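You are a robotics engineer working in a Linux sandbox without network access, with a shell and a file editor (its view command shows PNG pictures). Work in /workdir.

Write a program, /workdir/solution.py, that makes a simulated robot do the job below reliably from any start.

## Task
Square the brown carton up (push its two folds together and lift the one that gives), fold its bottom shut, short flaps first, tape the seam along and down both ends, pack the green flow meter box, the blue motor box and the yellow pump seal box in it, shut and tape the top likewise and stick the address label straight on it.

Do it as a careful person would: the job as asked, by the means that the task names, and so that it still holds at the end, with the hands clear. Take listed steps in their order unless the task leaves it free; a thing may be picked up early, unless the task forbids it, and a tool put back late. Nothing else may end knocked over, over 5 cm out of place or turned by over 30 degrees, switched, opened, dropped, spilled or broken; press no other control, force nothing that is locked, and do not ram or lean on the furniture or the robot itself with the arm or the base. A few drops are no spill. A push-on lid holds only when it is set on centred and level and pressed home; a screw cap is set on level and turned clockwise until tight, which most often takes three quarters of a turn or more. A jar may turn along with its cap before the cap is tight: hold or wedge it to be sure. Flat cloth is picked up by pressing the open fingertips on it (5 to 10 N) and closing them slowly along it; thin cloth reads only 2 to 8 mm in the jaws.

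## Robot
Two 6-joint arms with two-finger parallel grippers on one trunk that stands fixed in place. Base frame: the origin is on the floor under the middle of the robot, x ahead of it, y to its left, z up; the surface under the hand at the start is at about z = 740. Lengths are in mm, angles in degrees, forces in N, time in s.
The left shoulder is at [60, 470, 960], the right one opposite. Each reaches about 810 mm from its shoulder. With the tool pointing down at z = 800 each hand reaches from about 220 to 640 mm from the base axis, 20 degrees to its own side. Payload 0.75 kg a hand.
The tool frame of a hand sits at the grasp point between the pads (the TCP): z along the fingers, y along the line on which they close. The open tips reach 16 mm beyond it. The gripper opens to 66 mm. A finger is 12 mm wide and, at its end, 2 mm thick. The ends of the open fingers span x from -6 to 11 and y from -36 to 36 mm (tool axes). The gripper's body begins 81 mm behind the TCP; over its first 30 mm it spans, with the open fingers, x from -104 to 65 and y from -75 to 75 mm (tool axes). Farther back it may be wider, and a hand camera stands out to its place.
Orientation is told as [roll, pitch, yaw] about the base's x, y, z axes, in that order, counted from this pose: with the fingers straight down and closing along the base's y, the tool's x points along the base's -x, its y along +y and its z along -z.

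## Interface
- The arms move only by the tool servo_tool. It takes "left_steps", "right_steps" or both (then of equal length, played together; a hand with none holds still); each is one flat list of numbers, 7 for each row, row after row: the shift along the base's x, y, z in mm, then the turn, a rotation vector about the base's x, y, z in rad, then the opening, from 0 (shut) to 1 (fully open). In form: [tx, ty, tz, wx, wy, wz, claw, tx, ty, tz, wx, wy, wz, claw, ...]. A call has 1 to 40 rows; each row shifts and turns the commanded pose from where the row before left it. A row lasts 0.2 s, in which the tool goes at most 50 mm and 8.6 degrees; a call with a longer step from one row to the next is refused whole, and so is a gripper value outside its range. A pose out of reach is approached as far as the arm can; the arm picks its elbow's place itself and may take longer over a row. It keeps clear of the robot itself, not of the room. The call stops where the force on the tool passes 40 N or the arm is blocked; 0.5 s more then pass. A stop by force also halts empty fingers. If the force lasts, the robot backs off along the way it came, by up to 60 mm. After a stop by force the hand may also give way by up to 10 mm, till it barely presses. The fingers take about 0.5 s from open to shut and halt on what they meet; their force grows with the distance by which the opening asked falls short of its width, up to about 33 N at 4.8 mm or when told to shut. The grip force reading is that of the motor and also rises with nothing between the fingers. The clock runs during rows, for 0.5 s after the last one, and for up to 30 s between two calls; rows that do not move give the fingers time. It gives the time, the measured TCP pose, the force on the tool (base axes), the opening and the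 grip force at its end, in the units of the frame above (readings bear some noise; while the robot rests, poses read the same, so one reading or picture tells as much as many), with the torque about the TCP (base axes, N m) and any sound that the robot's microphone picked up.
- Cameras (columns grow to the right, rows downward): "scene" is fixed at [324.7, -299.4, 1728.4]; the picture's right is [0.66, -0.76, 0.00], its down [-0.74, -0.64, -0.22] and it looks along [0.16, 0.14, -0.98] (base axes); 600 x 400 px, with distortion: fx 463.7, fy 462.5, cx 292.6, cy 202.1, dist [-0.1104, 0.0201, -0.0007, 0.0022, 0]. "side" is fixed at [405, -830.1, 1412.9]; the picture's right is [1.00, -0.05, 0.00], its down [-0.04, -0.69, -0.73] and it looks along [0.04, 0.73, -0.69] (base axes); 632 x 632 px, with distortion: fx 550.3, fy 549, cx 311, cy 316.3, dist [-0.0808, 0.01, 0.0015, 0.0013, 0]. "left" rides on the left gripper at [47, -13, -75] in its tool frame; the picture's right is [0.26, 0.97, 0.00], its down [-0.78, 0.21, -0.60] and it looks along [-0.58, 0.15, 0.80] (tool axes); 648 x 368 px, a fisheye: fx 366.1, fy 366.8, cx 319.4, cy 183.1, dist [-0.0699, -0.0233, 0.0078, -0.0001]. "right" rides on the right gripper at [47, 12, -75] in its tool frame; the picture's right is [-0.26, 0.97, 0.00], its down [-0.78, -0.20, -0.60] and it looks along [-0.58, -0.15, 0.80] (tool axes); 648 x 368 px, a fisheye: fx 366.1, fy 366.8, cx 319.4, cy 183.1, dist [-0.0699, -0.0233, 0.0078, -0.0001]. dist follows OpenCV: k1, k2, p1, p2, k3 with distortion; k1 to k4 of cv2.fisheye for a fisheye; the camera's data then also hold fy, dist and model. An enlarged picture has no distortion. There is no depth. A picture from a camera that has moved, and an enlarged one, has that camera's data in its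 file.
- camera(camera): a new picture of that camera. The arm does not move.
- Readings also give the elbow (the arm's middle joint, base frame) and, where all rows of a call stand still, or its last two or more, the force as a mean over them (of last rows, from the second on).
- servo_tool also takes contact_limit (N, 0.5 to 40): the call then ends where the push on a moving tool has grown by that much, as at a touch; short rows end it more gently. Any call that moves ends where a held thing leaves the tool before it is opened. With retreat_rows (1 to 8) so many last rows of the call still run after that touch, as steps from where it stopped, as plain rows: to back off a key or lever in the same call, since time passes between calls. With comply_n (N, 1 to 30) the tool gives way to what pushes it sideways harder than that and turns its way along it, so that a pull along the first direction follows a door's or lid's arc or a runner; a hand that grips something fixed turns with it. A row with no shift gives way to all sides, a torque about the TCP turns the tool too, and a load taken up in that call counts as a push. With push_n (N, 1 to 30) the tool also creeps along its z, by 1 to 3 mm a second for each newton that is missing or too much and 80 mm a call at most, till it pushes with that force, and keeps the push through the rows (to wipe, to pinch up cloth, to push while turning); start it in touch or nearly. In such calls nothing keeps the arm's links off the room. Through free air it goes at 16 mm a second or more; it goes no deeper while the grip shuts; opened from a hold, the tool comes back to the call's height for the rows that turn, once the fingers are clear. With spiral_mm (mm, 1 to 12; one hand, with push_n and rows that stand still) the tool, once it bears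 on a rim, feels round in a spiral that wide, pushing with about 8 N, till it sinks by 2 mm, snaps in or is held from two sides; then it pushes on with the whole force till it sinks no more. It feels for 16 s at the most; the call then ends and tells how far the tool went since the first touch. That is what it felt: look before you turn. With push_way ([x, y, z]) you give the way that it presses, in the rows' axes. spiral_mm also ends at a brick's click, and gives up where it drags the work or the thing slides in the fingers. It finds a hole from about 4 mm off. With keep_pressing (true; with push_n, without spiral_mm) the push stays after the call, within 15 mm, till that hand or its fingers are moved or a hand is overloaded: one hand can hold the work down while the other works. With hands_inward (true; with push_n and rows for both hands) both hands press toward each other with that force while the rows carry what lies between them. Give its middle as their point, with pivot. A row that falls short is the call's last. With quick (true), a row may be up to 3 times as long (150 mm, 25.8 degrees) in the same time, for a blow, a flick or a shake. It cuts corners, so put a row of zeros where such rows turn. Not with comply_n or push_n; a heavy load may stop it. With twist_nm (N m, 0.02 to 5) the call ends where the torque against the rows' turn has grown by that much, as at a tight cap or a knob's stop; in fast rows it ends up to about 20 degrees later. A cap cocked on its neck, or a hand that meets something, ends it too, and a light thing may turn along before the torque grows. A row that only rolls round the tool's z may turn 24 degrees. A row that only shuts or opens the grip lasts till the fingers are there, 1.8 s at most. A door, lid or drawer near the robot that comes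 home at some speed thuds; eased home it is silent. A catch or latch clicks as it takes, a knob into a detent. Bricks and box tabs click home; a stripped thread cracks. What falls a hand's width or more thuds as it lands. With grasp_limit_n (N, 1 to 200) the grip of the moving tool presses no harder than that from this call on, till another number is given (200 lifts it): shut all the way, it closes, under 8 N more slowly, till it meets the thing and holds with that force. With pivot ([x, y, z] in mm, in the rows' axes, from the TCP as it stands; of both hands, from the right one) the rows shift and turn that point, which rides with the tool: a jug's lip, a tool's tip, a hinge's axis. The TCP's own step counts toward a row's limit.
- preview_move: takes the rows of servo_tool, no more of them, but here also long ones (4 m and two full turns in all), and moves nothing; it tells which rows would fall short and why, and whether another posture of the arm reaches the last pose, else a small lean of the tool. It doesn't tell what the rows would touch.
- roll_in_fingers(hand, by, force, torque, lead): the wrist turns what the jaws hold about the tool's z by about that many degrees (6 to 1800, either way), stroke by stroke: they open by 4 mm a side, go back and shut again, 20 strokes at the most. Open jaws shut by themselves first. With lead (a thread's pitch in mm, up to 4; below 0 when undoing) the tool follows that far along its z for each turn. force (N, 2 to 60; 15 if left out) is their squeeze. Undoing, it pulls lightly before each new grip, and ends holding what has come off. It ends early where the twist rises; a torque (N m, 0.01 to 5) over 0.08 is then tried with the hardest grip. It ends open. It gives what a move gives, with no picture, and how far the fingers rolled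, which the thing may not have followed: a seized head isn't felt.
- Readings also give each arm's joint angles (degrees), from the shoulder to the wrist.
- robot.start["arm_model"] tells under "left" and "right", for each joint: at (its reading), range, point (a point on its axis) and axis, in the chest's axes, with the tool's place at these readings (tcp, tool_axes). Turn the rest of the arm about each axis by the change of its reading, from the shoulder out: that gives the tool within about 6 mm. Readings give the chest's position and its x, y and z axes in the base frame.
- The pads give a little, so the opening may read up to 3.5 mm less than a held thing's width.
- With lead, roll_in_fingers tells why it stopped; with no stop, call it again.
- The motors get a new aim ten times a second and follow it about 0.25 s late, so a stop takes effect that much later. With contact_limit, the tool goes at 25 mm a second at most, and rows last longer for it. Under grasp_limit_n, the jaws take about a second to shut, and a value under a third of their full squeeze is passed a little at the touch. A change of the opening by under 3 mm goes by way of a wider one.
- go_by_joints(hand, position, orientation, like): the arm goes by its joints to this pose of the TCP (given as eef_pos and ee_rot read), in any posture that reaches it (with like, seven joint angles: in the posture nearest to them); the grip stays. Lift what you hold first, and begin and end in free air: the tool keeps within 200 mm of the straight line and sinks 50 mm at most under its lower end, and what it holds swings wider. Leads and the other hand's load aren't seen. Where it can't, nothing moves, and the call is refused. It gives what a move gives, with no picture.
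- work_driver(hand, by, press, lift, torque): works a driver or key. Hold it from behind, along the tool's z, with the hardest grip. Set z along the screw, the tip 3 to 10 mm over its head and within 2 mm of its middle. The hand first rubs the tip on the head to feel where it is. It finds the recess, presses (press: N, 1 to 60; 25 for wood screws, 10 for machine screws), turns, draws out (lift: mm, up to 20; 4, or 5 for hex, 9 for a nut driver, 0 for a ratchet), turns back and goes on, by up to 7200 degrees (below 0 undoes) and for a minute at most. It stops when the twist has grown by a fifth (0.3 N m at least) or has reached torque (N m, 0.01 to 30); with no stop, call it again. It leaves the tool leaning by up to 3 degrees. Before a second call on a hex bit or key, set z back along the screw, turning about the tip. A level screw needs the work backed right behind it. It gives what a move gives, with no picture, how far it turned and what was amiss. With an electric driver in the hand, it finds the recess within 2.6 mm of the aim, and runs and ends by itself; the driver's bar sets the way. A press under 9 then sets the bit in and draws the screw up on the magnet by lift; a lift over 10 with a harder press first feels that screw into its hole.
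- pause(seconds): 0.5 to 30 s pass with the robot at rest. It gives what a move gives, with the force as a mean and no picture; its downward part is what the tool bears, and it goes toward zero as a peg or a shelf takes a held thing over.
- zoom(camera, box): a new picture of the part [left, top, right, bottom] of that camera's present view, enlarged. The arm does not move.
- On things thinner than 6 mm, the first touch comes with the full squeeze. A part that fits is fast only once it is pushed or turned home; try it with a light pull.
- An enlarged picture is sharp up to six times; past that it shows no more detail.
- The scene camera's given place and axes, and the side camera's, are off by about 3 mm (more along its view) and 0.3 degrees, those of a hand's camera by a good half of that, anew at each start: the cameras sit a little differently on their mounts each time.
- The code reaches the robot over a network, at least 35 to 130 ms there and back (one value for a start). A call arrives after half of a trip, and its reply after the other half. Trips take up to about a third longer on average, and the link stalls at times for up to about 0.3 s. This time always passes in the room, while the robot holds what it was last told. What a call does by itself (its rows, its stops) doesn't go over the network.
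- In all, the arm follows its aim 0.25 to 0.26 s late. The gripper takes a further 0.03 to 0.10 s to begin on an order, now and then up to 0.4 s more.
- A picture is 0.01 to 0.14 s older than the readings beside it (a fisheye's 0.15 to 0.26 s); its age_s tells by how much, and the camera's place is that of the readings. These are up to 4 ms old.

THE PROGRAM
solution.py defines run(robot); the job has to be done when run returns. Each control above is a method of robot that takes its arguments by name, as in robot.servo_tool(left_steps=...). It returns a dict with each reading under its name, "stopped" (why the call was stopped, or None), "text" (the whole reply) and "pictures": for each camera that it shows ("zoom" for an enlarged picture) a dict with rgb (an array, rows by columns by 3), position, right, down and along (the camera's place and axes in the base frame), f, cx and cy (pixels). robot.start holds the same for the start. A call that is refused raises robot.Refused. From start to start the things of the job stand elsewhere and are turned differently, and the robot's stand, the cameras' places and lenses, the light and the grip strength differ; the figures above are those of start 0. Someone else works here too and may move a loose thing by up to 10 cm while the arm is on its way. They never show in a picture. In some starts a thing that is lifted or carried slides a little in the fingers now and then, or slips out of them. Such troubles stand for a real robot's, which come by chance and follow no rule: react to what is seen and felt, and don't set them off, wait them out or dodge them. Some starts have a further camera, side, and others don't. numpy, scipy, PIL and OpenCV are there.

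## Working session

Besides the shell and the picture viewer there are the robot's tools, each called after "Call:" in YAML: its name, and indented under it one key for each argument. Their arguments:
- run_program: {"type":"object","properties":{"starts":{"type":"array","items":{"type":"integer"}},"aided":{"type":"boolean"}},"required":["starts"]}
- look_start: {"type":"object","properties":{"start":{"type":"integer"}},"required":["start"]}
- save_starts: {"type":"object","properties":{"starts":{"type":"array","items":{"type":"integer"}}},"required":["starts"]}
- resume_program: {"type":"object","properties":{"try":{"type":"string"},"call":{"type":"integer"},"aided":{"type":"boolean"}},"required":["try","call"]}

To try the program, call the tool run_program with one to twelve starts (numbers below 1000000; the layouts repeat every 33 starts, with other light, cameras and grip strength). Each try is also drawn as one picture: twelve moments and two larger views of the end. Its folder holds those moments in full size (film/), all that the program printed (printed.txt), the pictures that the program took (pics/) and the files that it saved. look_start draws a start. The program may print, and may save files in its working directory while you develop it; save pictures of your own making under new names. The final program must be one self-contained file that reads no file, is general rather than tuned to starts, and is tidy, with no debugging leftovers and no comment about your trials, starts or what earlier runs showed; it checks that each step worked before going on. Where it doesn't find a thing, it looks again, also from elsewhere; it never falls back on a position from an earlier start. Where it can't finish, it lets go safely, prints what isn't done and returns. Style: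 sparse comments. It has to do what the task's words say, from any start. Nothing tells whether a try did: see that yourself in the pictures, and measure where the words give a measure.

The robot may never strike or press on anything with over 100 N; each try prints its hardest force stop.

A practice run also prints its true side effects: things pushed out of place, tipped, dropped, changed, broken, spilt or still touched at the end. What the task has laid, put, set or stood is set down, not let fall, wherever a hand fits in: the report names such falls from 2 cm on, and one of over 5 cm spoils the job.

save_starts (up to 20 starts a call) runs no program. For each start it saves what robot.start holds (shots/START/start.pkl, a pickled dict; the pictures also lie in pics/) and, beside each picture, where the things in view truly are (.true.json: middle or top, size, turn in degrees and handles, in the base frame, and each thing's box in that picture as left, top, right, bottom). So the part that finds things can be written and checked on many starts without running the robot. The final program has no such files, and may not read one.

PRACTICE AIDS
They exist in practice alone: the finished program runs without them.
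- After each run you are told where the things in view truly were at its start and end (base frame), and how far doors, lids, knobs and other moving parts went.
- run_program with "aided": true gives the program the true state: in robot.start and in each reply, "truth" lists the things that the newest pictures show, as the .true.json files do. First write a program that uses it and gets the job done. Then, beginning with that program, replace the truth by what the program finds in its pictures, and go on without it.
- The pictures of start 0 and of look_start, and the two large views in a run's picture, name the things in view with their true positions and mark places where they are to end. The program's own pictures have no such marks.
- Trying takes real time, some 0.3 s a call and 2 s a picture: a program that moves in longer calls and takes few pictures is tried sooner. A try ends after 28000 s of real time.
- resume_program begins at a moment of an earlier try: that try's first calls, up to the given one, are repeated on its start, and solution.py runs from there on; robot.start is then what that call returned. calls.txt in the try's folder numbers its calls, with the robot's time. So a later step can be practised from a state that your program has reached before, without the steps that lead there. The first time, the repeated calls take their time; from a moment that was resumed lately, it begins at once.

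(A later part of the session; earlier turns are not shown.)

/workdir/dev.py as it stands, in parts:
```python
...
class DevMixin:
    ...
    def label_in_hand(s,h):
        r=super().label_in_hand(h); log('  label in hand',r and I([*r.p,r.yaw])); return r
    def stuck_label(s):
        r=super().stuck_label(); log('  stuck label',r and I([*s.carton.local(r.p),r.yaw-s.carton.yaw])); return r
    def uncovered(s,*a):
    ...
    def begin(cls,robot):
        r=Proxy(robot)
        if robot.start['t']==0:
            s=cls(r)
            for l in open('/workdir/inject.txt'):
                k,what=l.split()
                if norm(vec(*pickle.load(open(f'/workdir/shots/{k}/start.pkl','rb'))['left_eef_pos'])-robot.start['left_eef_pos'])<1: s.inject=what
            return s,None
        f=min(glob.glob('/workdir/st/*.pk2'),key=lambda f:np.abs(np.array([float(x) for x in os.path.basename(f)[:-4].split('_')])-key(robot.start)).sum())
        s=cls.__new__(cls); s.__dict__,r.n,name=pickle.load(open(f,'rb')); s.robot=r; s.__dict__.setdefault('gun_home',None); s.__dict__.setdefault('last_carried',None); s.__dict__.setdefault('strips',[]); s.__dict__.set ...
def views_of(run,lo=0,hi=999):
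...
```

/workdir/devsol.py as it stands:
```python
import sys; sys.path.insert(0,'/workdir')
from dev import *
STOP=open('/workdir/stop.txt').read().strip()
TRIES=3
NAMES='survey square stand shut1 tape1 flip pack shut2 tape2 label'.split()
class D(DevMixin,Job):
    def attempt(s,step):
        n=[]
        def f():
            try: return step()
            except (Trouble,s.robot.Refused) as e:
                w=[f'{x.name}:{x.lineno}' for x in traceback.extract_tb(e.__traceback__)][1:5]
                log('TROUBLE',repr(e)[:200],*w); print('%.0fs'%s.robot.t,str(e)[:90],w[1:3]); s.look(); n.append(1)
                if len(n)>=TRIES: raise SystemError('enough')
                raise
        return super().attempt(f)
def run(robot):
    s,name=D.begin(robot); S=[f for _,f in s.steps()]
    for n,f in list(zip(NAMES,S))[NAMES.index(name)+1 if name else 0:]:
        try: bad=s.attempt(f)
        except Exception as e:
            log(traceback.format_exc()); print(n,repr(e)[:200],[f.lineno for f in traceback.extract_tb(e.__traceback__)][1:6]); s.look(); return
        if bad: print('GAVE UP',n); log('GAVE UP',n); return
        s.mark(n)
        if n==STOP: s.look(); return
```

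```bash
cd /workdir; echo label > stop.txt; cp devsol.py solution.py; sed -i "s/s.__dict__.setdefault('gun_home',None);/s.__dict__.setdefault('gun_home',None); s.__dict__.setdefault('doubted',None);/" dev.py
```

```text
(no output)
```

Call:
run_program:
  starts: [185,201,208,209,212,216,217,223,225,227,229,230]
  aided: true

```text
start 185: the program ran to its end; ended at 879 s after 567 calls; force stops 0; side effects: none; picture: runs/091_start185/film.png
truly, at the start (base frame, mm): brown carton middle [442.0, -60.0, 742.0], turned -100.0 degrees; green flow meter box middle [382.0, 138.0, 759.0], turned 157.0 degrees; brown carton inside top [398.0, -53.0, 823.0], turned -100.0 degrees; blue motor box middle [358.0, 354.0, 760.0], turned -173.0 degrees; yellow pump seal box middle [541.0, 172.0, 754.0], turned 107.0 degrees; address label middle [666.0, 225.0, 815.0], turned -96.0 degrees; brown carton left bottom flap middle [360.0, -20.0, 748.0], turned to 0.0 degrees (shut 90.0, open 0.0); brown carton front bottom flap middle [352.0, -44.0, 742.0], turned to 0.0 degrees (shut 90.0, open 0.0); brown carton back bottom flap middle [324.0, -202.0, 751.0], turned to 0.0 degrees (shut 90.0, open 0.0); brown carton left wall middle [446.0, -36.0, 748.0], turned to 2.0 degrees (shut 90.0, open 0.0); brown carton back wall middle [413.0, -218.0, 751.0], turned to 178.0 degrees (shut 90.0, open 0.0); brown carton right bottom flap middle [323.0, -227.0, 745.0], turned to -0.0 degrees (shut 90.0, open 0.0); brown carton left top flap middle [532.0, -51.0, 748.0], turned to 0.0 degrees (shut 90.0, open 0.0); brown carton front top flap middle [532.0, -77.0, 742.0], turned to 0.0 degrees (shut 90.0, open 0.0); brown carton back top flap middle [503.0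, -234.0, 751.0], turned to 0.0 degrees (shut 90.0, open 0.0); label feeder middle [699.0, 222.0, 777.0], turned -96.0 degrees
truly, at the end (base frame, mm): brown carton middle [436.0, -63.0, 792.0], turned -32.0 degrees; address label middle [412.0, -107.0, 845.0], turned -122.0 degrees; red tape gun middle [533.0, -487.0, 769.0], turned 4.0 degrees
truly, parts that move: brown carton left bottom flap turns from 90 (shut) to 0 (open) degrees: 0 at the start, 0 to 141.1 on the way, 89.7 at the end; brown carton front bottom flap turns from 90 (shut) to 0 (open) degrees: 0 at the start, -1.5 to 90.3 on the way, 90 at the end; brown carton back bottom flap turns from 90 (shut) to 0 (open) degrees: 0 at the start, -3.6 to 90.3 on the way, 90 at the end; brown carton left wall turns from 90 (shut) to 0 (open) degrees: 2 at the start, 2 to 135 on the way, 90.7 at the end; brown carton back wall turns from 90 (shut) to 0 (open) degrees: 178 at the start, 45 to 178 on the way, 89.3 at the end; brown carton right bottom flap turns from 90 (shut) to 0 (open) degrees: -0 at the start, -0 to 140 on the way, 89.7 at the end; brown carton left top flap turns from 90 (shut) to 0 (open) degrees: 0 at the start, 0 to 128.9 on the way, 90 at the end; brown carton front top flap turns from 90 (shut) to 0 (open) degrees: 0 at the start, -64.7 to 90.3 on the way, 90.3 at the end

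start 201: the program ran to its end; ended at 967 s after 611 calls; force stops 0; side effects: none; picture: runs/091_start201/film.png
truly, at the start (base frame, mm): brown carton middle [455.0, -151.0, 742.0], turned -90.0 degrees; green flow meter box middle [321.0, 191.0, 759.0], turned 165.0 degrees; brown carton inside top [410.0, -151.0, 823.0], turned -90.0 degrees; blue motor box middle [414.0, 177.0, 760.0], turned 81.0 degrees; yellow pump seal box middle [555.0, 5.0, 754.0], turned -178.0 degrees; address label middle [518.0, 160.0, 815.0], turned -90.0 degrees; label feeder middle [551.0, 160.0, 777.0], turned -90.0 degrees; brown carton left bottom flap middle [367.0, -126.0, 748.0], turned to 0.0 degrees (shut 90.0, open 0.0); brown carton front bottom flap middle [364.0, -151.0, 742.0], turned to 0.0 degrees (shut 90.0, open 0.0); brown carton back bottom flap middle [363.0, -311.0, 751.0], turned to 0.0 degrees (shut 90.0, open 0.0); brown carton left wall middle [455.0, -126.0, 748.0], turned to 2.0 degrees (shut 90.0, open 0.0); brown carton back wall middle [455.0, -311.0, 751.0], turned to 178.0 degrees (shut 90.0, open 0.0); brown carton right bottom flap middle [367.0, -336.0, 745.0], turned to -0.0 degrees (shut 90.0, open 0.0); brown carton right wall middle [455.0, -336.0, 745.0], turned to 2.0 degrees (shut 90.0, open 0.0); brown carton left top flap middle [542.0, -126.0, 748.0], turned to 0.0 degrees (shut 90.0, open 0.0); brown carton front top flap middle [546.0, -151.0, 742.0], turned to 0.0 degrees (shut 90.0, open 0.0)
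truly, at the end (base frame, mm): brown carton middle [444.0, -54.0, 792.0], turned -34.0 degrees; address label middle [418.0, -97.0, 845.0], turned -123.0 degrees; red tape gun middle [451.0, -570.0, 769.0], turned 7.0 degrees; torn diaphragm middle [370.0, 910.0, 748.0], turned -90.0 degrees
truly, parts that move: brown carton left bottom flap turns from 90 (shut) to 0 (open) degrees: 0 at the start, 0 to 141.3 on the way, 89.7 at the end; brown carton front bottom flap turns from 90 (shut) to 0 (open) degrees: 0 at the start, 0 to 90.3 on the way, 90 at the end; brown carton back bottom flap turns from 90 (shut) to 0 (open) degrees: 0 at the start, -2.4 to 90.3 on the way, 90 at the end; brown carton left wall turns from 90 (shut) to 0 (open) degrees: 2 at the start, 2 to 135 on the way, 90.3 at the end; brown carton back wall turns from 90 (shut) to 0 (open) degrees: 178 at the start, 45 to 178 on the way, 89.7 at the end; brown carton right bottom flap turns from 90 (shut) to 0 (open) degrees: -0 at the start, -0 to 140.3 on the way, 89.7 at the end; brown carton right wall turns from 90 (shut) to 0 (open) degrees: 2 at the start, 2 to 135 on the way, 90.3 at the end; brown carton left top flap turns from 90 (shut) to 0 (open) degrees: 0 at the start, 0 to 128.9 on the way, 90 at the end

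start 208: the program ran to its end; ended at 1009 s after 620 calls; force stops 0; side effects: none; picture: runs/091_start208/film.png
truly, at the start (base frame, mm): brown carton middle [490.0, -147.0, 742.0], turned -118.0 degrees; green flow meter box middle [374.0, 102.0, 759.0], turned -159.0 degrees; brown carton inside top [451.0, -126.0, 823.0], turned -118.0 degrees; blue motor box middle [404.0, 195.0, 760.0], turned 21.0 degrees; yellow pump seal box middle [513.0, 39.0, 754.0], turned 66.0 degrees; address label middle [544.0, 183.0, 815.0], turned -105.0 degrees; label feeder middle [576.0, 174.0, 777.0], turned -105.0 degrees; brown carton back bottom flap middle [334.0, -245.0, 751.0], turned to 0.0 degrees (shut 90.0, open 0.0); brown carton front bottom flap middle [410.0, -104.0, 742.0], turned to 0.0 degrees (shut 90.0, open 0.0); brown carton left bottom flap middle [425.0, -84.0, 748.0], turned to 0.0 degrees (shut 90.0, open 0.0); brown carton back wall middle [414.0, -288.0, 751.0], turned to 178.0 degrees (shut 90.0, open 0.0); brown carton left wall middle [502.0, -125.0, 748.0], turned to 2.0 degrees (shut 90.0, open 0.0); brown carton back top flap middle [495.0, -331.0, 751.0], turned to 0.0 degrees (shut 90.0, open 0.0); brown carton left top flap middle [579.0, -167.0, 748.0], turned to 0.0 degrees (shut 90.0, open 0.0); brown carton front top flap middle [571.0, -191.0, 742.0], turned to 0.0 degrees (shut 90.0, open 0.0)
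truly, at the end (base frame, mm): brown carton middle [427.0, -55.0, 792.0], turned -31.0 degrees; address label middle [403.0, -97.0, 846.0], turned -120.0 degrees; red tape gun middle [448.0, -566.0, 769.0], turned -4.0 degrees
truly, parts that move: brown carton back bottom flap turns from 90 (shut) to 0 (open) degrees: 0 at the start, -2.5 to 90.3 on the way, 90 at the end; brown carton front bottom flap turns from 90 (shut) to 0 (open) degrees: 0 at the start, 0 to 90.3 on the way, 90 at the end; brown carton left bottom flap turns from 90 (shut) to 0 (open) degrees: 0 at the start, 0 to 140.9 on the way, 89.7 at the end; brown carton back wall turns from 90 (shut) to 0 (open) degrees: 178 at the start, 45 to 178 on the way, 89.8 at the end; brown carton left wall turns from 90 (shut) to 0 (open) degrees: 2 at the start, 2 to 135 on the way, 90.2 at the end; brown carton back top flap turns from 90 (shut) to 0 (open) degrees: 0 at the start, -56 to 90.3 on the way, 90.1 at the end; brown carton left top flap turns from 90 (shut) to 0 (open) degrees: 0 at the start, 0 to 128.9 on the way, 90 at the end; brown carton front top flap turns from 90 (shut) to 0 (open) degrees: 0 at the start, -60.3 to 90.3 on the way, 90.3 at the end

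start 209: the program ran to its end; ended at 940 s after 584 calls; force stops 0; side effects: none; picture: runs/091_start209/film.png
truly, at the start (base frame, mm): brown carton middle [390.0, -139.0, 742.0], turned -92.0 degrees; green flow meter box middle [351.0, 129.0, 759.0], turned -3.0 degrees; brown carton inside top [346.0, -138.0, 823.0], turned -92.0 degrees; blue motor box middle [428.0, 18.0, 760.0], turned 27.0 degrees; yellow pump seal box middle [437.0, 229.0, 754.0], turned 64.0 degrees; address label middle [561.0, 178.0, 815.0], turned -115.0 degrees; label feeder middle [591.0, 165.0, 777.0], turned -115.0 degrees; brown carton back wall middle [386.0, -299.0, 751.0], turned to 178.0 degrees (shut 90.0, open 0.0); brown carton back top flap middle [477.0, -301.0, 751.0], turned to 0.0 degrees (shut 90.0, open 0.0); brown carton back bottom flap middle [295.0, -296.0, 751.0], turned to 0.0 degrees (shut 90.0, open 0.0); brown carton left wall middle [391.0, -114.0, 748.0], turned to 2.0 degrees (shut 90.0, open 0.0); brown carton front top flap middle [482.0, -142.0, 742.0], turned to 0.0 degrees (shut 90.0, open 0.0); brown carton left top flap middle [478.0, -116.0, 748.0], turned to 0.0 degrees (shut 90.0, open 0.0); brown carton front bottom flap middle [299.0, -137.0, 742.0], turned to 0.0 degrees (shut 90.0, open 0.0); brown carton left bottom flap middle [304.0, -112.0, 748.0], turned to 0.0 degrees (shut 90.0, open 0.0); red tape gun middle [465.0, -555.0, 769.0], turned -8.0 degrees
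truly, at the end (base frame, mm): brown carton middle [433.0, -53.0, 792.0], turned -32.0 degrees; address label middle [412.0, -99.0, 845.0], turned -122.0 degrees; red tape gun middle [468.0, -552.0, 769.0], turned -6.0 degrees
truly, parts that move: brown carton back wall turns from 90 (shut) to 0 (open) degrees: 178 at the start, 45 to 178 on the way, 90.6 at the end; brown carton back top flap turns from 90 (shut) to 0 (open) degrees: 0 at the start, -56.6 to 90.3 on the way, 90.1 at the end; brown carton back bottom flap turns from 90 (shut) to 0 (open) degrees: 0 at the start, -2.8 to 90.3 on the way, 90 at the end; brown carton left wall turns from 90 (shut) to 0 (open) degrees: 2 at the start, 2 to 135 on the way, 89.4 at the end; brown carton front top flap turns from 90 (shut) to 0 (open) degrees: 0 at the start, -60.1 to 90.3 on the way, 90.3 at the end; brown carton left top flap turns from 90 (shut) to 0 (open) degrees: 0 at the start, 0 to 128.9 on the way, 90 at the end; brown carton front bottom flap turns from 90 (shut) to 0 (open) degrees: 0 at the start, 0 to 90.3 on the way, 90 at the end; brown carton left bottom flap turns from 90 (shut) to 0 (open) degrees: 0 at the start, 0 to 140.2 on the way, 89.7 at the end

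start 212: the program ran to its end; ended at 1115 s after 695 calls; force stops 0; side effects: none; picture: runs/091_start212/film.png
truly, at the start (base frame, mm): brown carton middle [412.0, -243.0, 742.0], turned -103.0 degrees; green flow meter box middle [513.0, 12.0, 759.0], turned -108.0 degrees; brown carton inside top [369.0, -233.0, 823.0], turned -103.0 degrees; blue motor box middle [300.0, 191.0, 760.0], turned 94.0 degrees; yellow pump seal box middle [389.0, -31.0, 754.0], turned -178.0 degrees; address label middle [603.0, -30.0, 815.0], turned -94.0 degrees; brown carton back top flap middle [464.0, -420.0, 751.0], turned to 0.0 degrees (shut 90.0, open 0.0); brown carton back wall middle [375.0, -399.0, 751.0], turned to 178.0 degrees (shut 90.0, open 0.0); brown carton right top flap middle [455.0, -443.0, 745.0], turned to -0.0 degrees (shut 90.0, open 0.0); brown carton right wall middle [370.0, -424.0, 745.0], turned to 2.0 degrees (shut 90.0, open 0.0); brown carton back bottom flap middle [286.0, -378.0, 751.0], turned to 0.0 degrees (shut 90.0, open 0.0); brown carton front top flap middle [501.0, -264.0, 742.0], turned to 0.0 degrees (shut 90.0, open 0.0); brown carton right bottom flap middle [284.0, -403.0, 745.0], turned to -0.0 degrees (shut 90.0, open 0.0); brown carton left top flap middle [503.0, -239.0, 748.0], turned to 0.0 degrees (shut 90.0, open 0.0); brown carton left wall middle [418.0, -219.0, 748.0], turned to 2.0 degrees (shut 90.0, open 0.0); red tape gun middle [485.0, -567.0, 769.0], turned -8.0 degrees
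truly, at the end (base frame, mm): brown carton middle [411.0, -73.0, 792.0], turned -29.0 degrees; address label middle [387.0, -117.0, 845.0], turned -121.0 degrees; red tape gun middle [497.0, -567.0, 769.0], turned -9.0 degrees; torn diaphragm middle [370.0, 810.0, 748.0], turned -90.0 degrees
truly, parts that move: brown carton back top flap turns from 90 (shut) to 0 (open) degrees: 0 at the start, -56.2 to 90.3 on the way, 90.1 at the end; brown carton back wall turns from 90 (shut) to 0 (open) degrees: 178 at the start, 45 to 178 on the way, 90 at the end; brown carton right top flap turns from 90 (shut) to 0 (open) degrees: -0 at the start, -0 to 130.6 on the way, 90 at the end; brown carton right wall turns from 90 (shut) to 0 (open) degrees: 2 at the start, 2 to 135 on the way, 90 at the end; brown carton back bottom flap turns from 90 (shut) to 0 (open) degrees: 0 at the start, -2.5 to 90.3 on the way, 90 at the end; brown carton front top flap turns from 90 (shut) to 0 (open) degrees: 0 at the start, -58.6 to 90.3 on the way, 90.3 at the end; brown carton right bottom flap turns from 90 (shut) to 0 (open) degrees: -0 at the start, -0 to 140.2 on the way, 89.7 at the end; brown carton left top flap turns from 90 (shut) to 0 (open) degrees: 0 at the start, 0 to 128.9 on the way, 90 at the end

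start 216: the program ran to its end; ended at 964 s after 610 calls; force stops 0; side effects: none; picture: runs/091_start216/film.png
truly, at the start (base frame, mm): brown carton middle [416.0, -243.0, 742.0], turned -11.0 degrees; green flow meter box middle [300.0, 142.0, 759.0], turned 100.0 degrees; brown carton inside top [407.0, -287.0, 823.0], turned -11.0 degrees; blue motor box middle [345.0, -1.0, 760.0], turned 77.0 degrees; yellow pump seal box middle [574.0, -47.0, 754.0], turned -103.0 degrees; address label middle [475.0, 156.0, 815.0], turned -112.0 degrees; brown carton left wall middle [391.0, -239.0, 748.0], turned to 2.0 degrees (shut 90.0, open 0.0); brown carton left top flap middle [408.0, -153.0, 748.0], turned to 0.0 degrees (shut 90.0, open 0.0); brown carton left bottom flap middle [374.0, -324.0, 748.0], turned to 0.0 degrees (shut 90.0, open 0.0); brown carton front top flap middle [434.0, -154.0, 742.0], turned to 0.0 degrees (shut 90.0, open 0.0); brown carton front bottom flap middle [398.0, -333.0, 742.0], turned to 0.0 degrees (shut 90.0, open 0.0); label feeder middle [506.0, 144.0, 777.0], turned -112.0 degrees; brown carton back wall middle [572.0, -275.0, 751.0], turned to 178.0 degrees (shut 90.0, open 0.0); brown carton back top flap middle [590.0, -185.0, 751.0], turned to 0.0 degrees (shut 90.0, open 0.0); brown carton back bottom flap middle [554.0, -365.0, 751.0], turned to 0.0 degrees (shut 90.0, open 0.0); brown carton right bottom flap middle [580.0, -366.0, 745.0], turned to -0.0 degrees (shut 90.0, open 0.0)
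truly, at the end (base frame, mm): brown carton middle [434.0, -59.0, 792.0], turned -31.0 degrees; address label middle [409.0, -105.0, 845.0], turned -121.0 degrees; red tape gun middle [420.0, -578.0, 769.0], turned 15.0 degrees; torn diaphragm middle [320.0, 860.0, 748.0], turned -90.0 degrees
truly, parts that move: brown carton left wall turns from 90 (shut) to 0 (open) degrees: 2 at the start, 2 to 135 on the way, 89.9 at the end; brown carton left top flap turns from 90 (shut) to 0 (open) degrees: 0 at the start, 0 to 128.9 on the way, 90 at the end; brown carton left bottom flap turns from 90 (shut) to 0 (open) degrees: 0 at the start, 0 to 141.1 on the way, 89.7 at the end; brown carton front top flap turns from 90 (shut) to 0 (open) degrees: 0 at the start, -57.3 to 90.3 on the way, 90.3 at the end; brown carton front bottom flap turns from 90 (shut) to 0 (open) degrees: 0 at the start, 0 to 90.3 on the way, 90 at the end; brown carton back wall turns from 90 (shut) to 0 (open) degrees: 178 at the start, 45 to 178 on the way, 90.1 at the end; brown carton back top flap turns from 90 (shut) to 0 (open) degrees: 0 at the start, -56.3 to 90.3 on the way, 90.1 at the end; brown carton back bottom flap turns from 90 (shut) to 0 (open) degrees: 0 at the start, -2.5 to 90.3 on the way, 90 at the end

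start 217: the program ran to its end; ended at 1004 s after 650 calls; force stops 0; side effects: none; picture: runs/091_start217/film.png
truly, at the start (base frame, mm): brown carton middle [383.0, -273.0, 742.0], turned -79.0 degrees; green flow meter box middle [441.0, 19.0, 759.0], turned 75.0 degrees; brown carton inside top [339.0, -281.0, 823.0], turned -79.0 degrees; blue motor box middle [298.0, -30.0, 760.0], turned -116.0 degrees; yellow pump seal box middle [539.0, -86.0, 754.0], turned 55.0 degrees; address label middle [538.0, 47.0, 815.0], turned -88.0 degrees; brown carton left bottom flap middle [293.0, -265.0, 748.0], turned to 0.0 degrees (shut 90.0, open 0.0); brown carton front bottom flap middle [294.0, -290.0, 742.0], turned to 0.0 degrees (shut 90.0, open 0.0); brown carton left wall middle [378.0, -248.0, 748.0], turned to 2.0 degrees (shut 90.0, open 0.0); brown carton back bottom flap middle [324.0, -447.0, 751.0], turned to 0.0 degrees (shut 90.0, open 0.0); brown carton back wall middle [414.0, -430.0, 751.0], turned to 178.0 degrees (shut 90.0, open 0.0); brown carton right bottom flap middle [332.0, -471.0, 745.0], turned to -0.0 degrees (shut 90.0, open 0.0); brown carton left top flap middle [464.0, -232.0, 748.0], turned to 0.0 degrees (shut 90.0, open 0.0); brown carton right wall middle [418.0, -455.0, 745.0], turned to 2.0 degrees (shut 90.0, open 0.0); brown carton front top flap middle [473.0, -256.0, 742.0], turned to 0.0 degrees (shut 90.0, open 0.0); torn diaphragm middle [370.0, 810.0, 748.0], turned -90.0 degrees
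truly, at the end (base frame, mm): brown carton middle [415.0, -62.0, 792.0], turned -31.0 degrees; address label middle [391.0, -106.0, 845.0], turned -122.0 degrees; red tape gun middle [470.0, -637.0, 769.0], turned 3.0 degrees; torn diaphragm middle [370.0, 810.0, 748.0], turned -90.0 degrees
truly, parts that move: brown carton left bottom flap turns from 90 (shut) to 0 (open) degrees: 0 at the start, 0 to 141 on the way, 89.8 at the end; brown carton front bottom flap turns from 90 (shut) to 0 (open) degrees: 0 at the start, -1.5 to 90.3 on the way, 90 at the end; brown carton left wall turns from 90 (shut) to 0 (open) degrees: 2 at the start, 2 to 135 on the way, 89.5 at the end; brown carton back bottom flap turns from 90 (shut) to 0 (open) degrees: 0 at the start, -3.4 to 90.3 on the way, 90 at the end; brown carton back wall turns from 90 (shut) to 0 (open) degrees: 178 at the start, 45 to 178 on the way, 90.5 at the end; brown carton right bottom flap turns from 90 (shut) to 0 (open) degrees: -0 at the start, -0 to 140.2 on the way, 89.7 at the end; brown carton left top flap turns from 90 (shut) to 0 (open) degrees: 0 at the start, 0 to 129 on the way, 89.9 at the end; brown carton right wall turns from 90 (shut) to 0 (open) degrees: 2 at the start, 2 to 135 on the way, 89.5 at the end

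start 223: the program ran to its end; ended at 1028 s after 610 calls; force stops 0; side effects: none; picture: runs/091_start223/film.png
truly, at the start (base frame, mm): brown carton middle [376.0, -157.0, 742.0], turned -77.0 degrees; green flow meter box middle [379.0, 141.0, 759.0], turned -65.0 degrees; brown carton inside top [333.0, -167.0, 823.0], turned -77.0 degrees; blue motor box middle [563.0, 34.0, 760.0], turned -119.0 degrees; yellow pump seal box middle [354.0, 21.0, 754.0], turned 100.0 degrees; address label middle [533.0, 171.0, 815.0], turned -74.0 degrees; label feeder middle [565.0, 180.0, 777.0], turned -74.0 degrees; brown carton left bottom flap middle [285.0, -152.0, 748.0], turned to 0.0 degrees (shut 90.0, open 0.0); brown carton front bottom flap middle [287.0, -178.0, 742.0], turned to 0.0 degrees (shut 90.0, open 0.0); brown carton left wall middle [371.0, -133.0, 748.0], turned to 2.0 degrees (shut 90.0, open 0.0); brown carton back bottom flap middle [323.0, -334.0, 751.0], turned to 0.0 degrees (shut 90.0, open 0.0); brown carton left top flap middle [456.0, -113.0, 748.0], turned to 0.0 degrees (shut 90.0, open 0.0); brown carton back wall middle [412.0, -313.0, 751.0], turned to 178.0 degrees (shut 90.0, open 0.0); brown carton front top flap middle [465.0, -137.0, 742.0], turned to 0.0 degrees (shut 90.0, open 0.0); brown carton right bottom flap middle [333.0, -357.0, 745.0], turned to -0.0 degrees (shut 90.0, open 0.0); brown carton right wall middle [418.0, -338.0, 745.0], turned to 2.0 degrees (shut 90.0, open 0.0)
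truly, at the end (base frame, mm): brown carton middle [424.0, -59.0, 792.0], turned -28.0 degrees; address label middle [403.0, -105.0, 845.0], turned -118.0 degrees; red tape gun middle [457.0, -537.0, 769.0], turned -4.0 degrees; torn diaphragm middle [370.0, 910.0, 748.0], turned -90.0 degrees
truly, parts that move: brown carton left bottom flap turns from 90 (shut) to 0 (open) degrees: 0 at the start, 0 to 140.9 on the way, 89.7 at the end; brown carton front bottom flap turns from 90 (shut) to 0 (open) degrees: 0 at the start, 0 to 90.3 on the way, 90 at the end; brown carton left wall turns from 90 (shut) to 0 (open) degrees: 2 at the start, 2 to 135 on the way, 90.1 at the end; brown carton back bottom flap turns from 90 (shut) to 0 (open) degrees: 0 at the start, -2.5 to 90.3 on the way, 90 at the end; brown carton left top flap turns from 90 (shut) to 0 (open) degrees: 0 at the start, 0 to 129 on the way, 90 at the end; brown carton back wall turns from 90 (shut) to 0 (open) degrees: 178 at the start, 45 to 178 on the way, 89.9 at the end; brown carton front top flap turns from 90 (shut) to 0 (open) degrees: 0 at the start, -56 to 90.3 on the way, 90.3 at the end; brown carton right bottom flap turns from 90 (shut) to 0 (open) degrees: -0 at the start, -0 to 140.6 on the way, 89.7 at the end

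start 225: the program ran to its end; ended at 1142 s after 689 calls; force stops 0; side effects: none; picture: runs/091_start225/film.png
truly, at the start (base frame, mm): brown carton middle [480.0, -80.0, 742.0], turned -90.0 degrees; green flow meter box middle [431.0, 215.0, 759.0], turned 76.0 degrees; brown carton inside top [435.0, -80.0, 823.0], turned -90.0 degrees; blue motor box middle [554.0, 81.0, 760.0], turned 123.0 degrees; yellow pump seal box middle [335.0, 253.0, 754.0], turned -42.0 degrees; address label middle [568.0, 210.0, 815.0], turned -90.0 degrees; brown carton left bottom flap middle [393.0, -55.0, 748.0], turned to 0.0 degrees (shut 90.0, open 0.0); brown carton front bottom flap middle [389.0, -80.0, 742.0], turned to 0.0 degrees (shut 90.0, open 0.0); brown carton back bottom flap middle [389.0, -240.0, 751.0], turned to 0.0 degrees (shut 90.0, open 0.0); label feeder middle [601.0, 210.0, 777.0], turned -90.0 degrees; brown carton left wall middle [480.0, -55.0, 748.0], turned to 2.0 degrees (shut 90.0, open 0.0); brown carton right bottom flap middle [393.0, -265.0, 745.0], turned to -0.0 degrees (shut 90.0, open 0.0); brown carton back wall middle [480.0, -240.0, 751.0], turned to 178.0 degrees (shut 90.0, open 0.0); brown carton right wall middle [480.0, -265.0, 745.0], turned to 2.0 degrees (shut 90.0, open 0.0); brown carton left top flap middle [567.0, -55.0, 748.0], turned to 0.0 degrees (shut 90.0, open 0.0); brown carton front top flap middle [571.0, -80.0, 742.0], turned to 0.0 degrees (shut 90.0, open 0.0)
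truly, at the end (base frame, mm): brown carton middle [435.0, -53.0, 792.0], turned -30.0 degrees; address label middle [412.0, -101.0, 845.0], turned -119.0 degrees; red tape gun middle [495.0, -523.0, 769.0], turned 5.0 degrees
truly, parts that move: brown carton left bottom flap turns from 90 (shut) to 0 (open) degrees: 0 at the start, 0 to 140.3 on the way, 89.7 at the end; brown carton front bottom flap turns from 90 (shut) to 0 (open) degrees: 0 at the start, 0 to 90.3 on the way, 90.1 at the end; brown carton back bottom flap turns from 90 (shut) to 0 (open) degrees: 0 at the start, -2.5 to 90.3 on the way, 90 at the end; brown carton left wall turns from 90 (shut) to 0 (open) degrees: 2 at the start, 2 to 135 on the way, 90.2 at the end; brown carton right bottom flap turns from 90 (shut) to 0 (open) degrees: -0 at the start, -0 to 139.9 on the way, 89.7 at the end; brown carton back wall turns from 90 (shut) to 0 (open) degrees: 178 at the start, 45 to 178 on the way, 89.8 at the end; brown carton right wall turns from 90 (shut) to 0 (open) degrees: 2 at the start, 2 to 135 on the way, 90.2 at the end; brown carton left top flap turns from 90 (shut) to 0 (open) degrees: 0 at the start, 0 to 128.9 on the way, 90 at the end
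303s a thing slipped out of the fingers ['lay_strip:79', 'lay_strip:1986']

start 227: the program ran to its end; ended at 1001 s after 630 calls; force stops 0; side effects: none; picture: runs/091_start227/film.png
truly, at the start (base frame, mm): green flow meter box middle [426.0, 156.0, 759.0], turned 1.0 degrees; brown carton inside top [385.0, -180.0, 823.0], turned -90.0 degrees; blue motor box middle [285.0, 38.0, 760.0], turned -84.0 degrees; yellow pump seal box middle [425.0, -5.0, 754.0], turned 64.0 degrees; address label middle [518.0, 110.0, 815.0], turned -90.0 degrees; brown carton back wall middle [430.0, -340.0, 751.0], turned to 178.0 degrees (shut 90.0, open 0.0); brown carton back bottom flap middle [339.0, -340.0, 751.0], turned to 0.0 degrees (shut 90.0, open 0.0); brown carton left wall middle [430.0, -155.0, 748.0], turned to 2.0 degrees (shut 90.0, open 0.0); brown carton front bottom flap middle [339.0, -180.0, 742.0], turned to 0.0 degrees (shut 90.0, open 0.0); brown carton left bottom flap middle [343.0, -155.0, 748.0], turned to 0.0 degrees (shut 90.0, open 0.0); brown carton back top flap middle [521.0, -340.0, 751.0], turned to 0.0 degrees (shut 90.0, open 0.0); brown carton left top flap middle [517.0, -155.0, 748.0], turned to 0.0 degrees (shut 90.0, open 0.0); brown carton front top flap middle [521.0, -180.0, 742.0], turned to 0.0 degrees (shut 90.0, open 0.0); label feeder middle [551.0, 110.0, 777.0], turned -90.0 degrees; red tape gun middle [449.0, -616.0, 769.0], turned 10.0 degrees
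truly, at the end (base frame, mm): brown carton middle [428.0, -54.0, 792.0], turned -32.0 degrees; address label middle [405.0, -97.0, 845.0], turned -123.0 degrees; red tape gun middle [460.0, -615.0, 769.0], turned 8.0 degrees
truly, parts that move: brown carton back wall turns from 90 (shut) to 0 (open) degrees: 178 at the start, 45 to 178 on the way, 90.3 at the end; brown carton back bottom flap turns from 90 (shut) to 0 (open) degrees: 0 at the start, -3.5 to 90.3 on the way, 90 at the end; brown carton left wall turns from 90 (shut) to 0 (open) degrees: 2 at the start, 2 to 135 on the way, 89.7 at the end; brown carton front bottom flap turns from 90 (shut) to 0 (open) degrees: 0 at the start, 0 to 90.3 on the way, 90 at the end; brown carton left bottom flap turns from 90 (shut) to 0 (open) degrees: 0 at the start, 0 to 141.3 on the way, 89.7 at the end; brown carton back top flap turns from 90 (shut) to 0 (open) degrees: 0 at the start, -54.3 to 90.3 on the way, 90.2 at the end; brown carton left top flap turns from 90 (shut) to 0 (open) degrees: 0 at the start, 0 to 129 on the way, 90 at the end; brown carton front top flap turns from 90 (shut) to 0 (open) degrees: 0 at the start, -60.6 to 90.3 on the way, 90.3 at the end

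start 229: the program ran to its end; ended at 1102 s after 697 calls; force stops 0; side effects: none; picture: runs/091_start229/film.png
truly, at the start (base frame, mm): brown carton middle [445.0, -141.0, 742.0], turned -84.0 degrees; green flow meter box middle [311.0, 266.0, 759.0], turned -154.0 degrees; brown carton inside top [401.0, -146.0, 823.0], turned -84.0 degrees; blue motor box middle [448.0, 182.0, 760.0], turned 10.0 degrees; yellow pump seal box middle [467.0, 49.0, 754.0], turned -78.0 degrees; address label middle [572.0, 167.0, 815.0], turned -63.0 degrees; brown carton left bottom flap middle [355.0, -126.0, 748.0], turned to 0.0 degrees (shut 90.0, open 0.0); brown carton front bottom flap middle [354.0, -151.0, 742.0], turned to 0.0 degrees (shut 90.0, open 0.0); brown carton left wall middle [442.0, -116.0, 748.0], turned to 2.0 degrees (shut 90.0, open 0.0); brown carton back bottom flap middle [372.0, -310.0, 751.0], turned to 0.0 degrees (shut 90.0, open 0.0); brown carton left top flap middle [529.0, -107.0, 748.0], turned to 0.0 degrees (shut 90.0, open 0.0); brown carton back wall middle [463.0, -300.0, 751.0], turned to 178.0 degrees (shut 90.0, open 0.0); brown carton front top flap middle [536.0, -131.0, 742.0], turned to 0.0 degrees (shut 90.0, open 0.0); brown carton right bottom flap middle [378.0, -335.0, 745.0], turned to -0.0 degrees (shut 90.0, open 0.0); brown carton right wall middle [465.0, -325.0, 745.0], turned to 2.0 degrees (shut 90.0, open 0.0); brown carton back top flap middle [553.0, -290.0, 751.0], turned to 0.0 degrees (shut 90.0, open 0.0)
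truly, at the end (base frame, mm): brown carton middle [436.0, -61.0, 792.0], turned -29.0 degrees; address label middle [413.0, -104.0, 845.0], turned -119.0 degrees; red tape gun middle [481.0, -535.0, 769.0], turned 22.0 degrees; torn diaphragm middle [370.0, 910.0, 748.0], turned -90.0 degrees
truly, parts that move: brown carton left bottom flap turns from 90 (shut) to 0 (open) degrees: 0 at the start, 0 to 141.3 on the way, 89.7 at the end; brown carton front bottom flap turns from 90 (shut) to 0 (open) degrees: 0 at the start, 0 to 90.3 on the way, 90 at the end; brown carton left wall turns from 90 (shut) to 0 (open) degrees: 2 at the start, 2 to 135 on the way, 90.4 at the end; brown carton back bottom flap turns from 90 (shut) to 0 (open) degrees: 0 at the start, -2.5 to 90.3 on the way, 90 at the end; brown carton left top flap turns from 90 (shut) to 0 (open) degrees: 0 at the start, 0 to 129 on the way, 90 at the end; brown carton back wall turns from 90 (shut) to 0 (open) degrees: 178 at the start, 45 to 178 on the way, 89.6 at the end; brown carton front top flap turns from 90 (shut) to 0 (open) degrees: 0 at the start, -60 to 90.3 on the way, 90.3 at the end; brown carton right bottom flap turns from 90 (shut) to 0 (open) degrees: -0 at the start, -0 to 140.3 on the way, 89.7 at the end

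start 230: the program ran to its end; ended at 976 s after 617 calls; force stops 0; side effects: none; picture: runs/091_start230/film.png
truly, at the start (base frame, mm): brown carton middle [493.0, -133.0, 742.0], turned -94.0 degrees; green flow meter box middle [468.0, 182.0, 759.0], turned -173.0 degrees; brown carton inside top [448.0, -130.0, 823.0], turned -94.0 degrees; blue motor box middle [317.0, 164.0, 760.0], turned 177.0 degrees; yellow pump seal box middle [475.0, 89.0, 754.0], turned 172.0 degrees; address label middle [568.0, 160.0, 815.0], turned -90.0 degrees; brown carton left bottom flap middle [407.0, -102.0, 748.0], turned to 0.0 degrees (shut 90.0, open 0.0); brown carton front bottom flap middle [402.0, -127.0, 742.0], turned to 0.0 degrees (shut 90.0, open 0.0); brown carton back bottom flap middle [391.0, -286.0, 751.0], turned to 0.0 degrees (shut 90.0, open 0.0); brown carton left wall middle [495.0, -107.0, 748.0], turned to 2.0 degrees (shut 90.0, open 0.0); brown carton right bottom flap middle [394.0, -311.0, 745.0], turned to -0.0 degrees (shut 90.0, open 0.0); label feeder middle [601.0, 160.0, 777.0], turned -90.0 degrees; brown carton back wall middle [482.0, -292.0, 751.0], turned to 178.0 degrees (shut 90.0, open 0.0); brown carton left top flap middle [582.0, -113.0, 748.0], turned to 0.0 degrees (shut 90.0, open 0.0); brown carton front top flap middle [584.0, -139.0, 742.0], turned to 0.0 degrees (shut 90.0, open 0.0); brown carton back top flap middle [574.0, -298.0, 751.0], turned to 0.0 degrees (shut 90.0, open 0.0)
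truly, at the end (base frame, mm): brown carton middle [438.0, -53.0, 792.0], turned -30.0 degrees; address label middle [414.0, -96.0, 846.0], turned -120.0 degrees; red tape gun middle [509.0, -570.0, 769.0], turned 7.0 degrees
truly, parts that move: brown carton left bottom flap turns from 90 (shut) to 0 (open) degrees: 0 at the start, 0 to 141.8 on the way, 89.7 at the end; brown carton front bottom flap turns from 90 (shut) to 0 (open) degrees: 0 at the start, 0 to 90.3 on the way, 90 at the end; brown carton back bottom flap turns from 90 (shut) to 0 (open) degrees: 0 at the start, -2.6 to 90.3 on the way, 90 at the end; brown carton left wall turns from 90 (shut) to 0 (open) degrees: 2 at the start, 2 to 135 on the way, 90.7 at the end; brown carton right bottom flap turns from 90 (shut) to 0 (open) degrees: -0 at the start, -0 to 141.4 on the way, 89.7 at the end; brown carton back wall turns from 90 (shut) to 0 (open) degrees: 178 at the start, 45 to 178 on the way, 89.3 at the end; brown carton left top flap turns from 90 (shut) to 0 (open) degrees: 0 at the start, 0 to 129 on the way, 90 at the end; brown carton front top flap turns from 90 (shut) to 0 (open) degrees: 0 at the start, -60.5 to 90.3 on the way, 90.3 at the end
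```

```bash
cd /workdir; cp main.py solution.py; for d in runs/091_*; do echo "$d: $(grep -E '^  (stuck [TF]|taped|rips|stuck label|label in hand)|TROUBLE|STOP' $d/log.txt | sed 's/^  //; s/rips //; s/stuck label/SL/; s/label in hand/LH/' | cut -c1-110 | tr '\n' ';')"; done; ls runs/091_start225 runs/091_start225/film; cat src/j_label.py
```

```text
runs/091_start185: [0];[2];[10];[2];stuck True;taped True;taped True;taped False;[0, 0];[1, 2];[10];[2];stuck True;taped True;LH -2 2 0 0;SL 4 32 54 0;
runs/091_start201: [0];[2];[11];[2];stuck True;taped True;taped True;taped False;[0, 0];[1, 2];[10];[2];stuck True;taped True;LH 0 3 0 0;SL 2 31 54 -0;
runs/091_start208: [0];[2];[10];[1];stuck True;taped True;taped True;taped False;[0, 0];[2];[8];[1, 1];stuck True;taped True;LH 2 -1 0 0;SL 1 34 54 0;
runs/091_start209: [0];[2];[10];[1];stuck True;taped True;taped True;taped False;[0, 0];[1, 2];[10];[2];stuck True;taped True;LH -2 -1 0 0;SL 4 32 54 -0;
runs/091_start212: [0];[2];[9];[1];stuck True;taped True;taped True;taped False;#485 779s put:1159 R 374 -168 980 e -62 310 21 r101 w0 f4 | c 381 -136 792 y-32 t90 bb=90 bt=-26 fb=90 ft=-28 ;[0, 0];[2];[9];[1, 1];stuck True;taped True;LH 0 0 0 0;SL 0 33 54 -2;
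runs/091_start216: [0];[2];[10];[1];stuck True;taped True;taped True;taped False;[0, 0];[2];[9];[2];stuck True;taped True;LH -2 1 0 0;SL 1 31 54 0;
runs/091_start217: [0];[2];[9];[2];stuck True;taped True;taped True;taped False;[0, 0];[1, 2];[10];[2];stuck True;taped True;LH -3 -2 0 0;SL 1 32 54 -1;
runs/091_start223: [0];[3];[8];[2];stuck True;taped True;taped True;taped False;[0, 0];[1, 1, 2];[10];[1, 1];stuck True;#542 934s put_gun:1942 R 414 -547 764 e 3 -1 5 r1 w22 f4 F 0 0 -2 | c 387 -128 792 y-28 t90 bb=90 bt=90 rt=90 ;taped True;LH -4 -0 0 0;SL 3 32 54 -0;
runs/091_start225: #191 303s start_strip:1966 R 526 -212 1140 e -19 -287 -111 r166 w0 f10 | c 399 -136 871 y147 t90 bb=50 fb=51 l;TROUBLE Slipped('a thing slipped out of the fingers') tape:2043 lay_strip:79 lay_strip:1986 start_strip:1966;[0];[2];[10];[2];stuck True;taped True;taped True;taped False;[0, 0];[1, 2];[8];[2];stuck True;taped True;LH -1 -2 0 0;SL 3 31 53 1;
runs/091_start227: [0];[2];[10];[2];stuck True;taped True;taped True;taped False;[0, 0];[1, 2];[11];[1, 1];stuck True;taped True;LH 4 -1 0 0;SL 1 33 54 -2;
runs/091_start229: [0];[2];[9];[1];stuck True;taped True;taped True;taped False;#354 535s put:1159 L 329 148 813 e 92 28 -0 r29 w0 f8 | C 443 -55 792 y-32 bb=90 fb=90 ft=-28 lb=90 lw=90 rb=9;#423 637s put:1159 R 396 -162 980 e -38 246 -3 r67 w0 f4 | c 399 -124 792 y-32 t90 bb=90 bt=-26 fb=90 ft=-28 l;[0, 0];[1, 1];[0, 10];[1, 1];stuck False;[0, 0];[1, 2];[10];[2, 1];stuck True;taped True;LH 1 -1 0 0;SL 1 33 53 0;
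runs/091_start230: [0];[2];[9];[2];stuck True;taped True;taped True;taped False;[0, 0];[2];[10];[2];stuck True;taped True;LH 3 1 0 0;SL 4 32 54 0;
runs/091_start225:
calls.txt
film
film.png
log.txt
pics
printed.txt
solution.py
views

runs/091_start225/film:
00_0s.png
01_282s.png
02_457s.png
03_606s.png
04_721s.png
05_810s.png
06_850s.png
07_945s.png
08_1059s.png
09_1079s.png
10_1106s.png
11_1142s.png

# ---------------------------------------------------------------- the label

LABEL_PLACE = Pose((3, 30, TOP))
PINCH = Pose((15 - LABEL[0] / 2, 0, 0))     # where the fingertips hold the label


def label_pinch(place, hold, out=0, up=0, width=None, tilt=22):
    """Fingers above and below the label's near end; hold gives their turn from its length and which is on top."""
    way = turn(Z, hold[0]) @ place.u
    return tips(place(*PINCH.p) + Z * up - way * out, axes(way * cos(tilt) - Z * sin(tilt), Z * hold[1]), width)


def dab(place, u, v, up=0, force=0, width=0):
    R = down(place.yaw + 90, 22) if width else down(place.yaw + 116, 36)
    return tips(place(u, v, 3 + up), R, width, -Z * force)


class Labeller(Taper):
    def lay_label(self, pose):
        self.label = pose
        self.things["label"] = Block(pose - Z * 10, (LABEL[0] + 10, LABEL[1] + 10, 26))
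        self.things["feeder"] = Block(pose @ Pose((33, 0, -37.5)), (120, 122, 75))

    def find_label(self):
        self.lay_label(self.search(lambda views: find_label(self.masked(views)), self.label.p, "the label"))

    def label_hold(self):
        """The way to pinch the label that leaves the hand most room, at the feeder and over the carton."""
        def room(hold):
            taking = [label_pinch(self.label, hold, *at) for at in ((0, 0), (45, 4), (85, 25), (85, 110))]
            laying = [label_pinch(self.carton @ LABEL_PLACE, hold, 0, up, tilt=30) for up in (8, 90)]
            return min(14, *(self.fits(self.left, aim.pose, self.obstacles("label", "feeder", *also), 26)
                             for aims, also in ((taking, []), (laying, ["carton"])) for aim in aims))

        return max(itertools.product((0, -12, 12, -24, 24, -36, -48, -60, -72), (1, -1)), key=room)

    def take_label(self):
        left = self.left
        self.find_label()
        label, hold = self.label, self.label_hold()
        self.send(left, label_pinch(label, hold, 45, 4, 26))
        self.fly(left, label_pinch(label, hold, 30, 4), within=2)
        self.go(left, label_pinch(label, hold), speed=40)
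        self.grip(left, 0)
        del self.things["label"]
        self.held[left] = "label", hold
        self.go(left, [label_pinch(label, hold, 20, 6), label_pinch(label, hold, 85, 25)], speed=40)
        self.fly(left, label_pinch(label, hold, 85, 110))

    def label_in_hand(self, hold):
        """How the label is shifted and turned about the pinch, or None if it has stayed on the feeder."""
        pinch = level(*self.left.tip, heading(self.left.pose.w)) @ Pose(NONE, turn(Y, 30) @ turn(Z, -hold[0]))

        def model(x):
            pose = pinch @ level(x[0], x[1], 0, x[2]) @ Pose(NONE, spin(vec(x[3], x[4], 0))) @ PINCH.inverse()
            return [(pose.world(cuboid((*LABEL, 0))[:1]), "white")]

        views = self.look()
        for yaws, some in itertools.product(([0], [-30, -15, 15, 30]), each_and_all(views)):
            found = best_fit(some, model, [(0, 0, yaw, 0, 9) for yaw in yaws], (6, 8, 10, 3, 4))
            if found.share > 0.65 and found.length > 140:
                return level(*found.x[:2], 0, found.x[2] * (abs(found.x[2]) > 6))
        return None if find_label(self.masked(views)) else Pose(NONE)

    def lay_on(self, place, hold, shift):
        """Lowers the label's free end on the carton; the right hand pins it while the left lets go."""
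        left, right = self.both
        held = place @ PINCH @ shift.inverse() @ PINCH.inverse()
        askew = sin(hold[0])

        def pinch(out, up, width=None):
            return label_pinch(held, hold, out, up + 4 * abs(askew), width, 30 - 15 * abs(askew))

        def pin(*how):
            return dab(place, 25, 22 * askew, *how)

        back = 12 - 7 * abs(askew)
        self.approach(right=dab(place, 30, -60, 70))
        self.fly(left, pinch(-back, 55), within=2)
        self.go(left, [pinch(-0.8 * back, 42), pinch(-0.25 * back, 22), pinch(0, 8)], speed=35)
        self.fly(right, [pin(50), pin(20)], within=3)
        self.go(right, [pin(), pin(0, 5)], speed=40)
        self.go(left, pinch(0, 11, 10))
        self.release(left, 10)
        self.go(left, pinch(30, 14), speed=30)
        self.fly(left, pinch(70, 50))
        self.fly(right, pin(30))

    def stuck_label(self):
        """The label's pose on the carton, or None."""
        guesses = [(*self.carton(0, v, TOP), self.carton.yaw + yaw) for v in (30, 0) for yaw in (0, -25, 25)]
        for views in each_and_all(self.look()):
            found = best_fit(views, label_model, guesses, (15, 15, 0.5, 10))
            if found.share > 0.6 and found.length > 200:
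                return level(*found.x)
        return None

    def smooth(self, place):
        for width, v in ((22, 0), (22, 26), (JAW, 26), (JAW, 0), (JAW, -26), (22, -26)):
            self.fly(self.right, dab(place, 0, v, 18, 0, width))
            self.go(self.right, [dab(place, 0, v, 0, 0, width), dab(place, 0, v, 0, 6, width)], speed=40)
            self.fly(self.right, dab(place, 0, v, 18, 0, width))
        self.fly(self.right, dab(place, 0, 0, 80, 0, 22))

    def stick_label(self):
        left = self.left
        for _ in range(4):
            if left not in self.held:
                self.settle()
                label = "label" not in self.things and self.stuck_label()
                if label:
                    self.send(self.right, dab(label, 0, 0, 60, 0, 22))
                    self.smooth(label)
                    self.rest()
                    return
                self.take_label()
            hold = self.held[left][1]
            self.send(left, label_pinch(self.carton @ LABEL_PLACE, hold, 0, 90, tilt=30))
            self.see_carton()
            shift = self.label_in_hand(hold)
            if shift:
                self.lay_on(self.carton @ LABEL_PLACE, hold, shift)
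            else:
                self.release(left, 26)
        raise Trouble("the label does not get on the carton")
```

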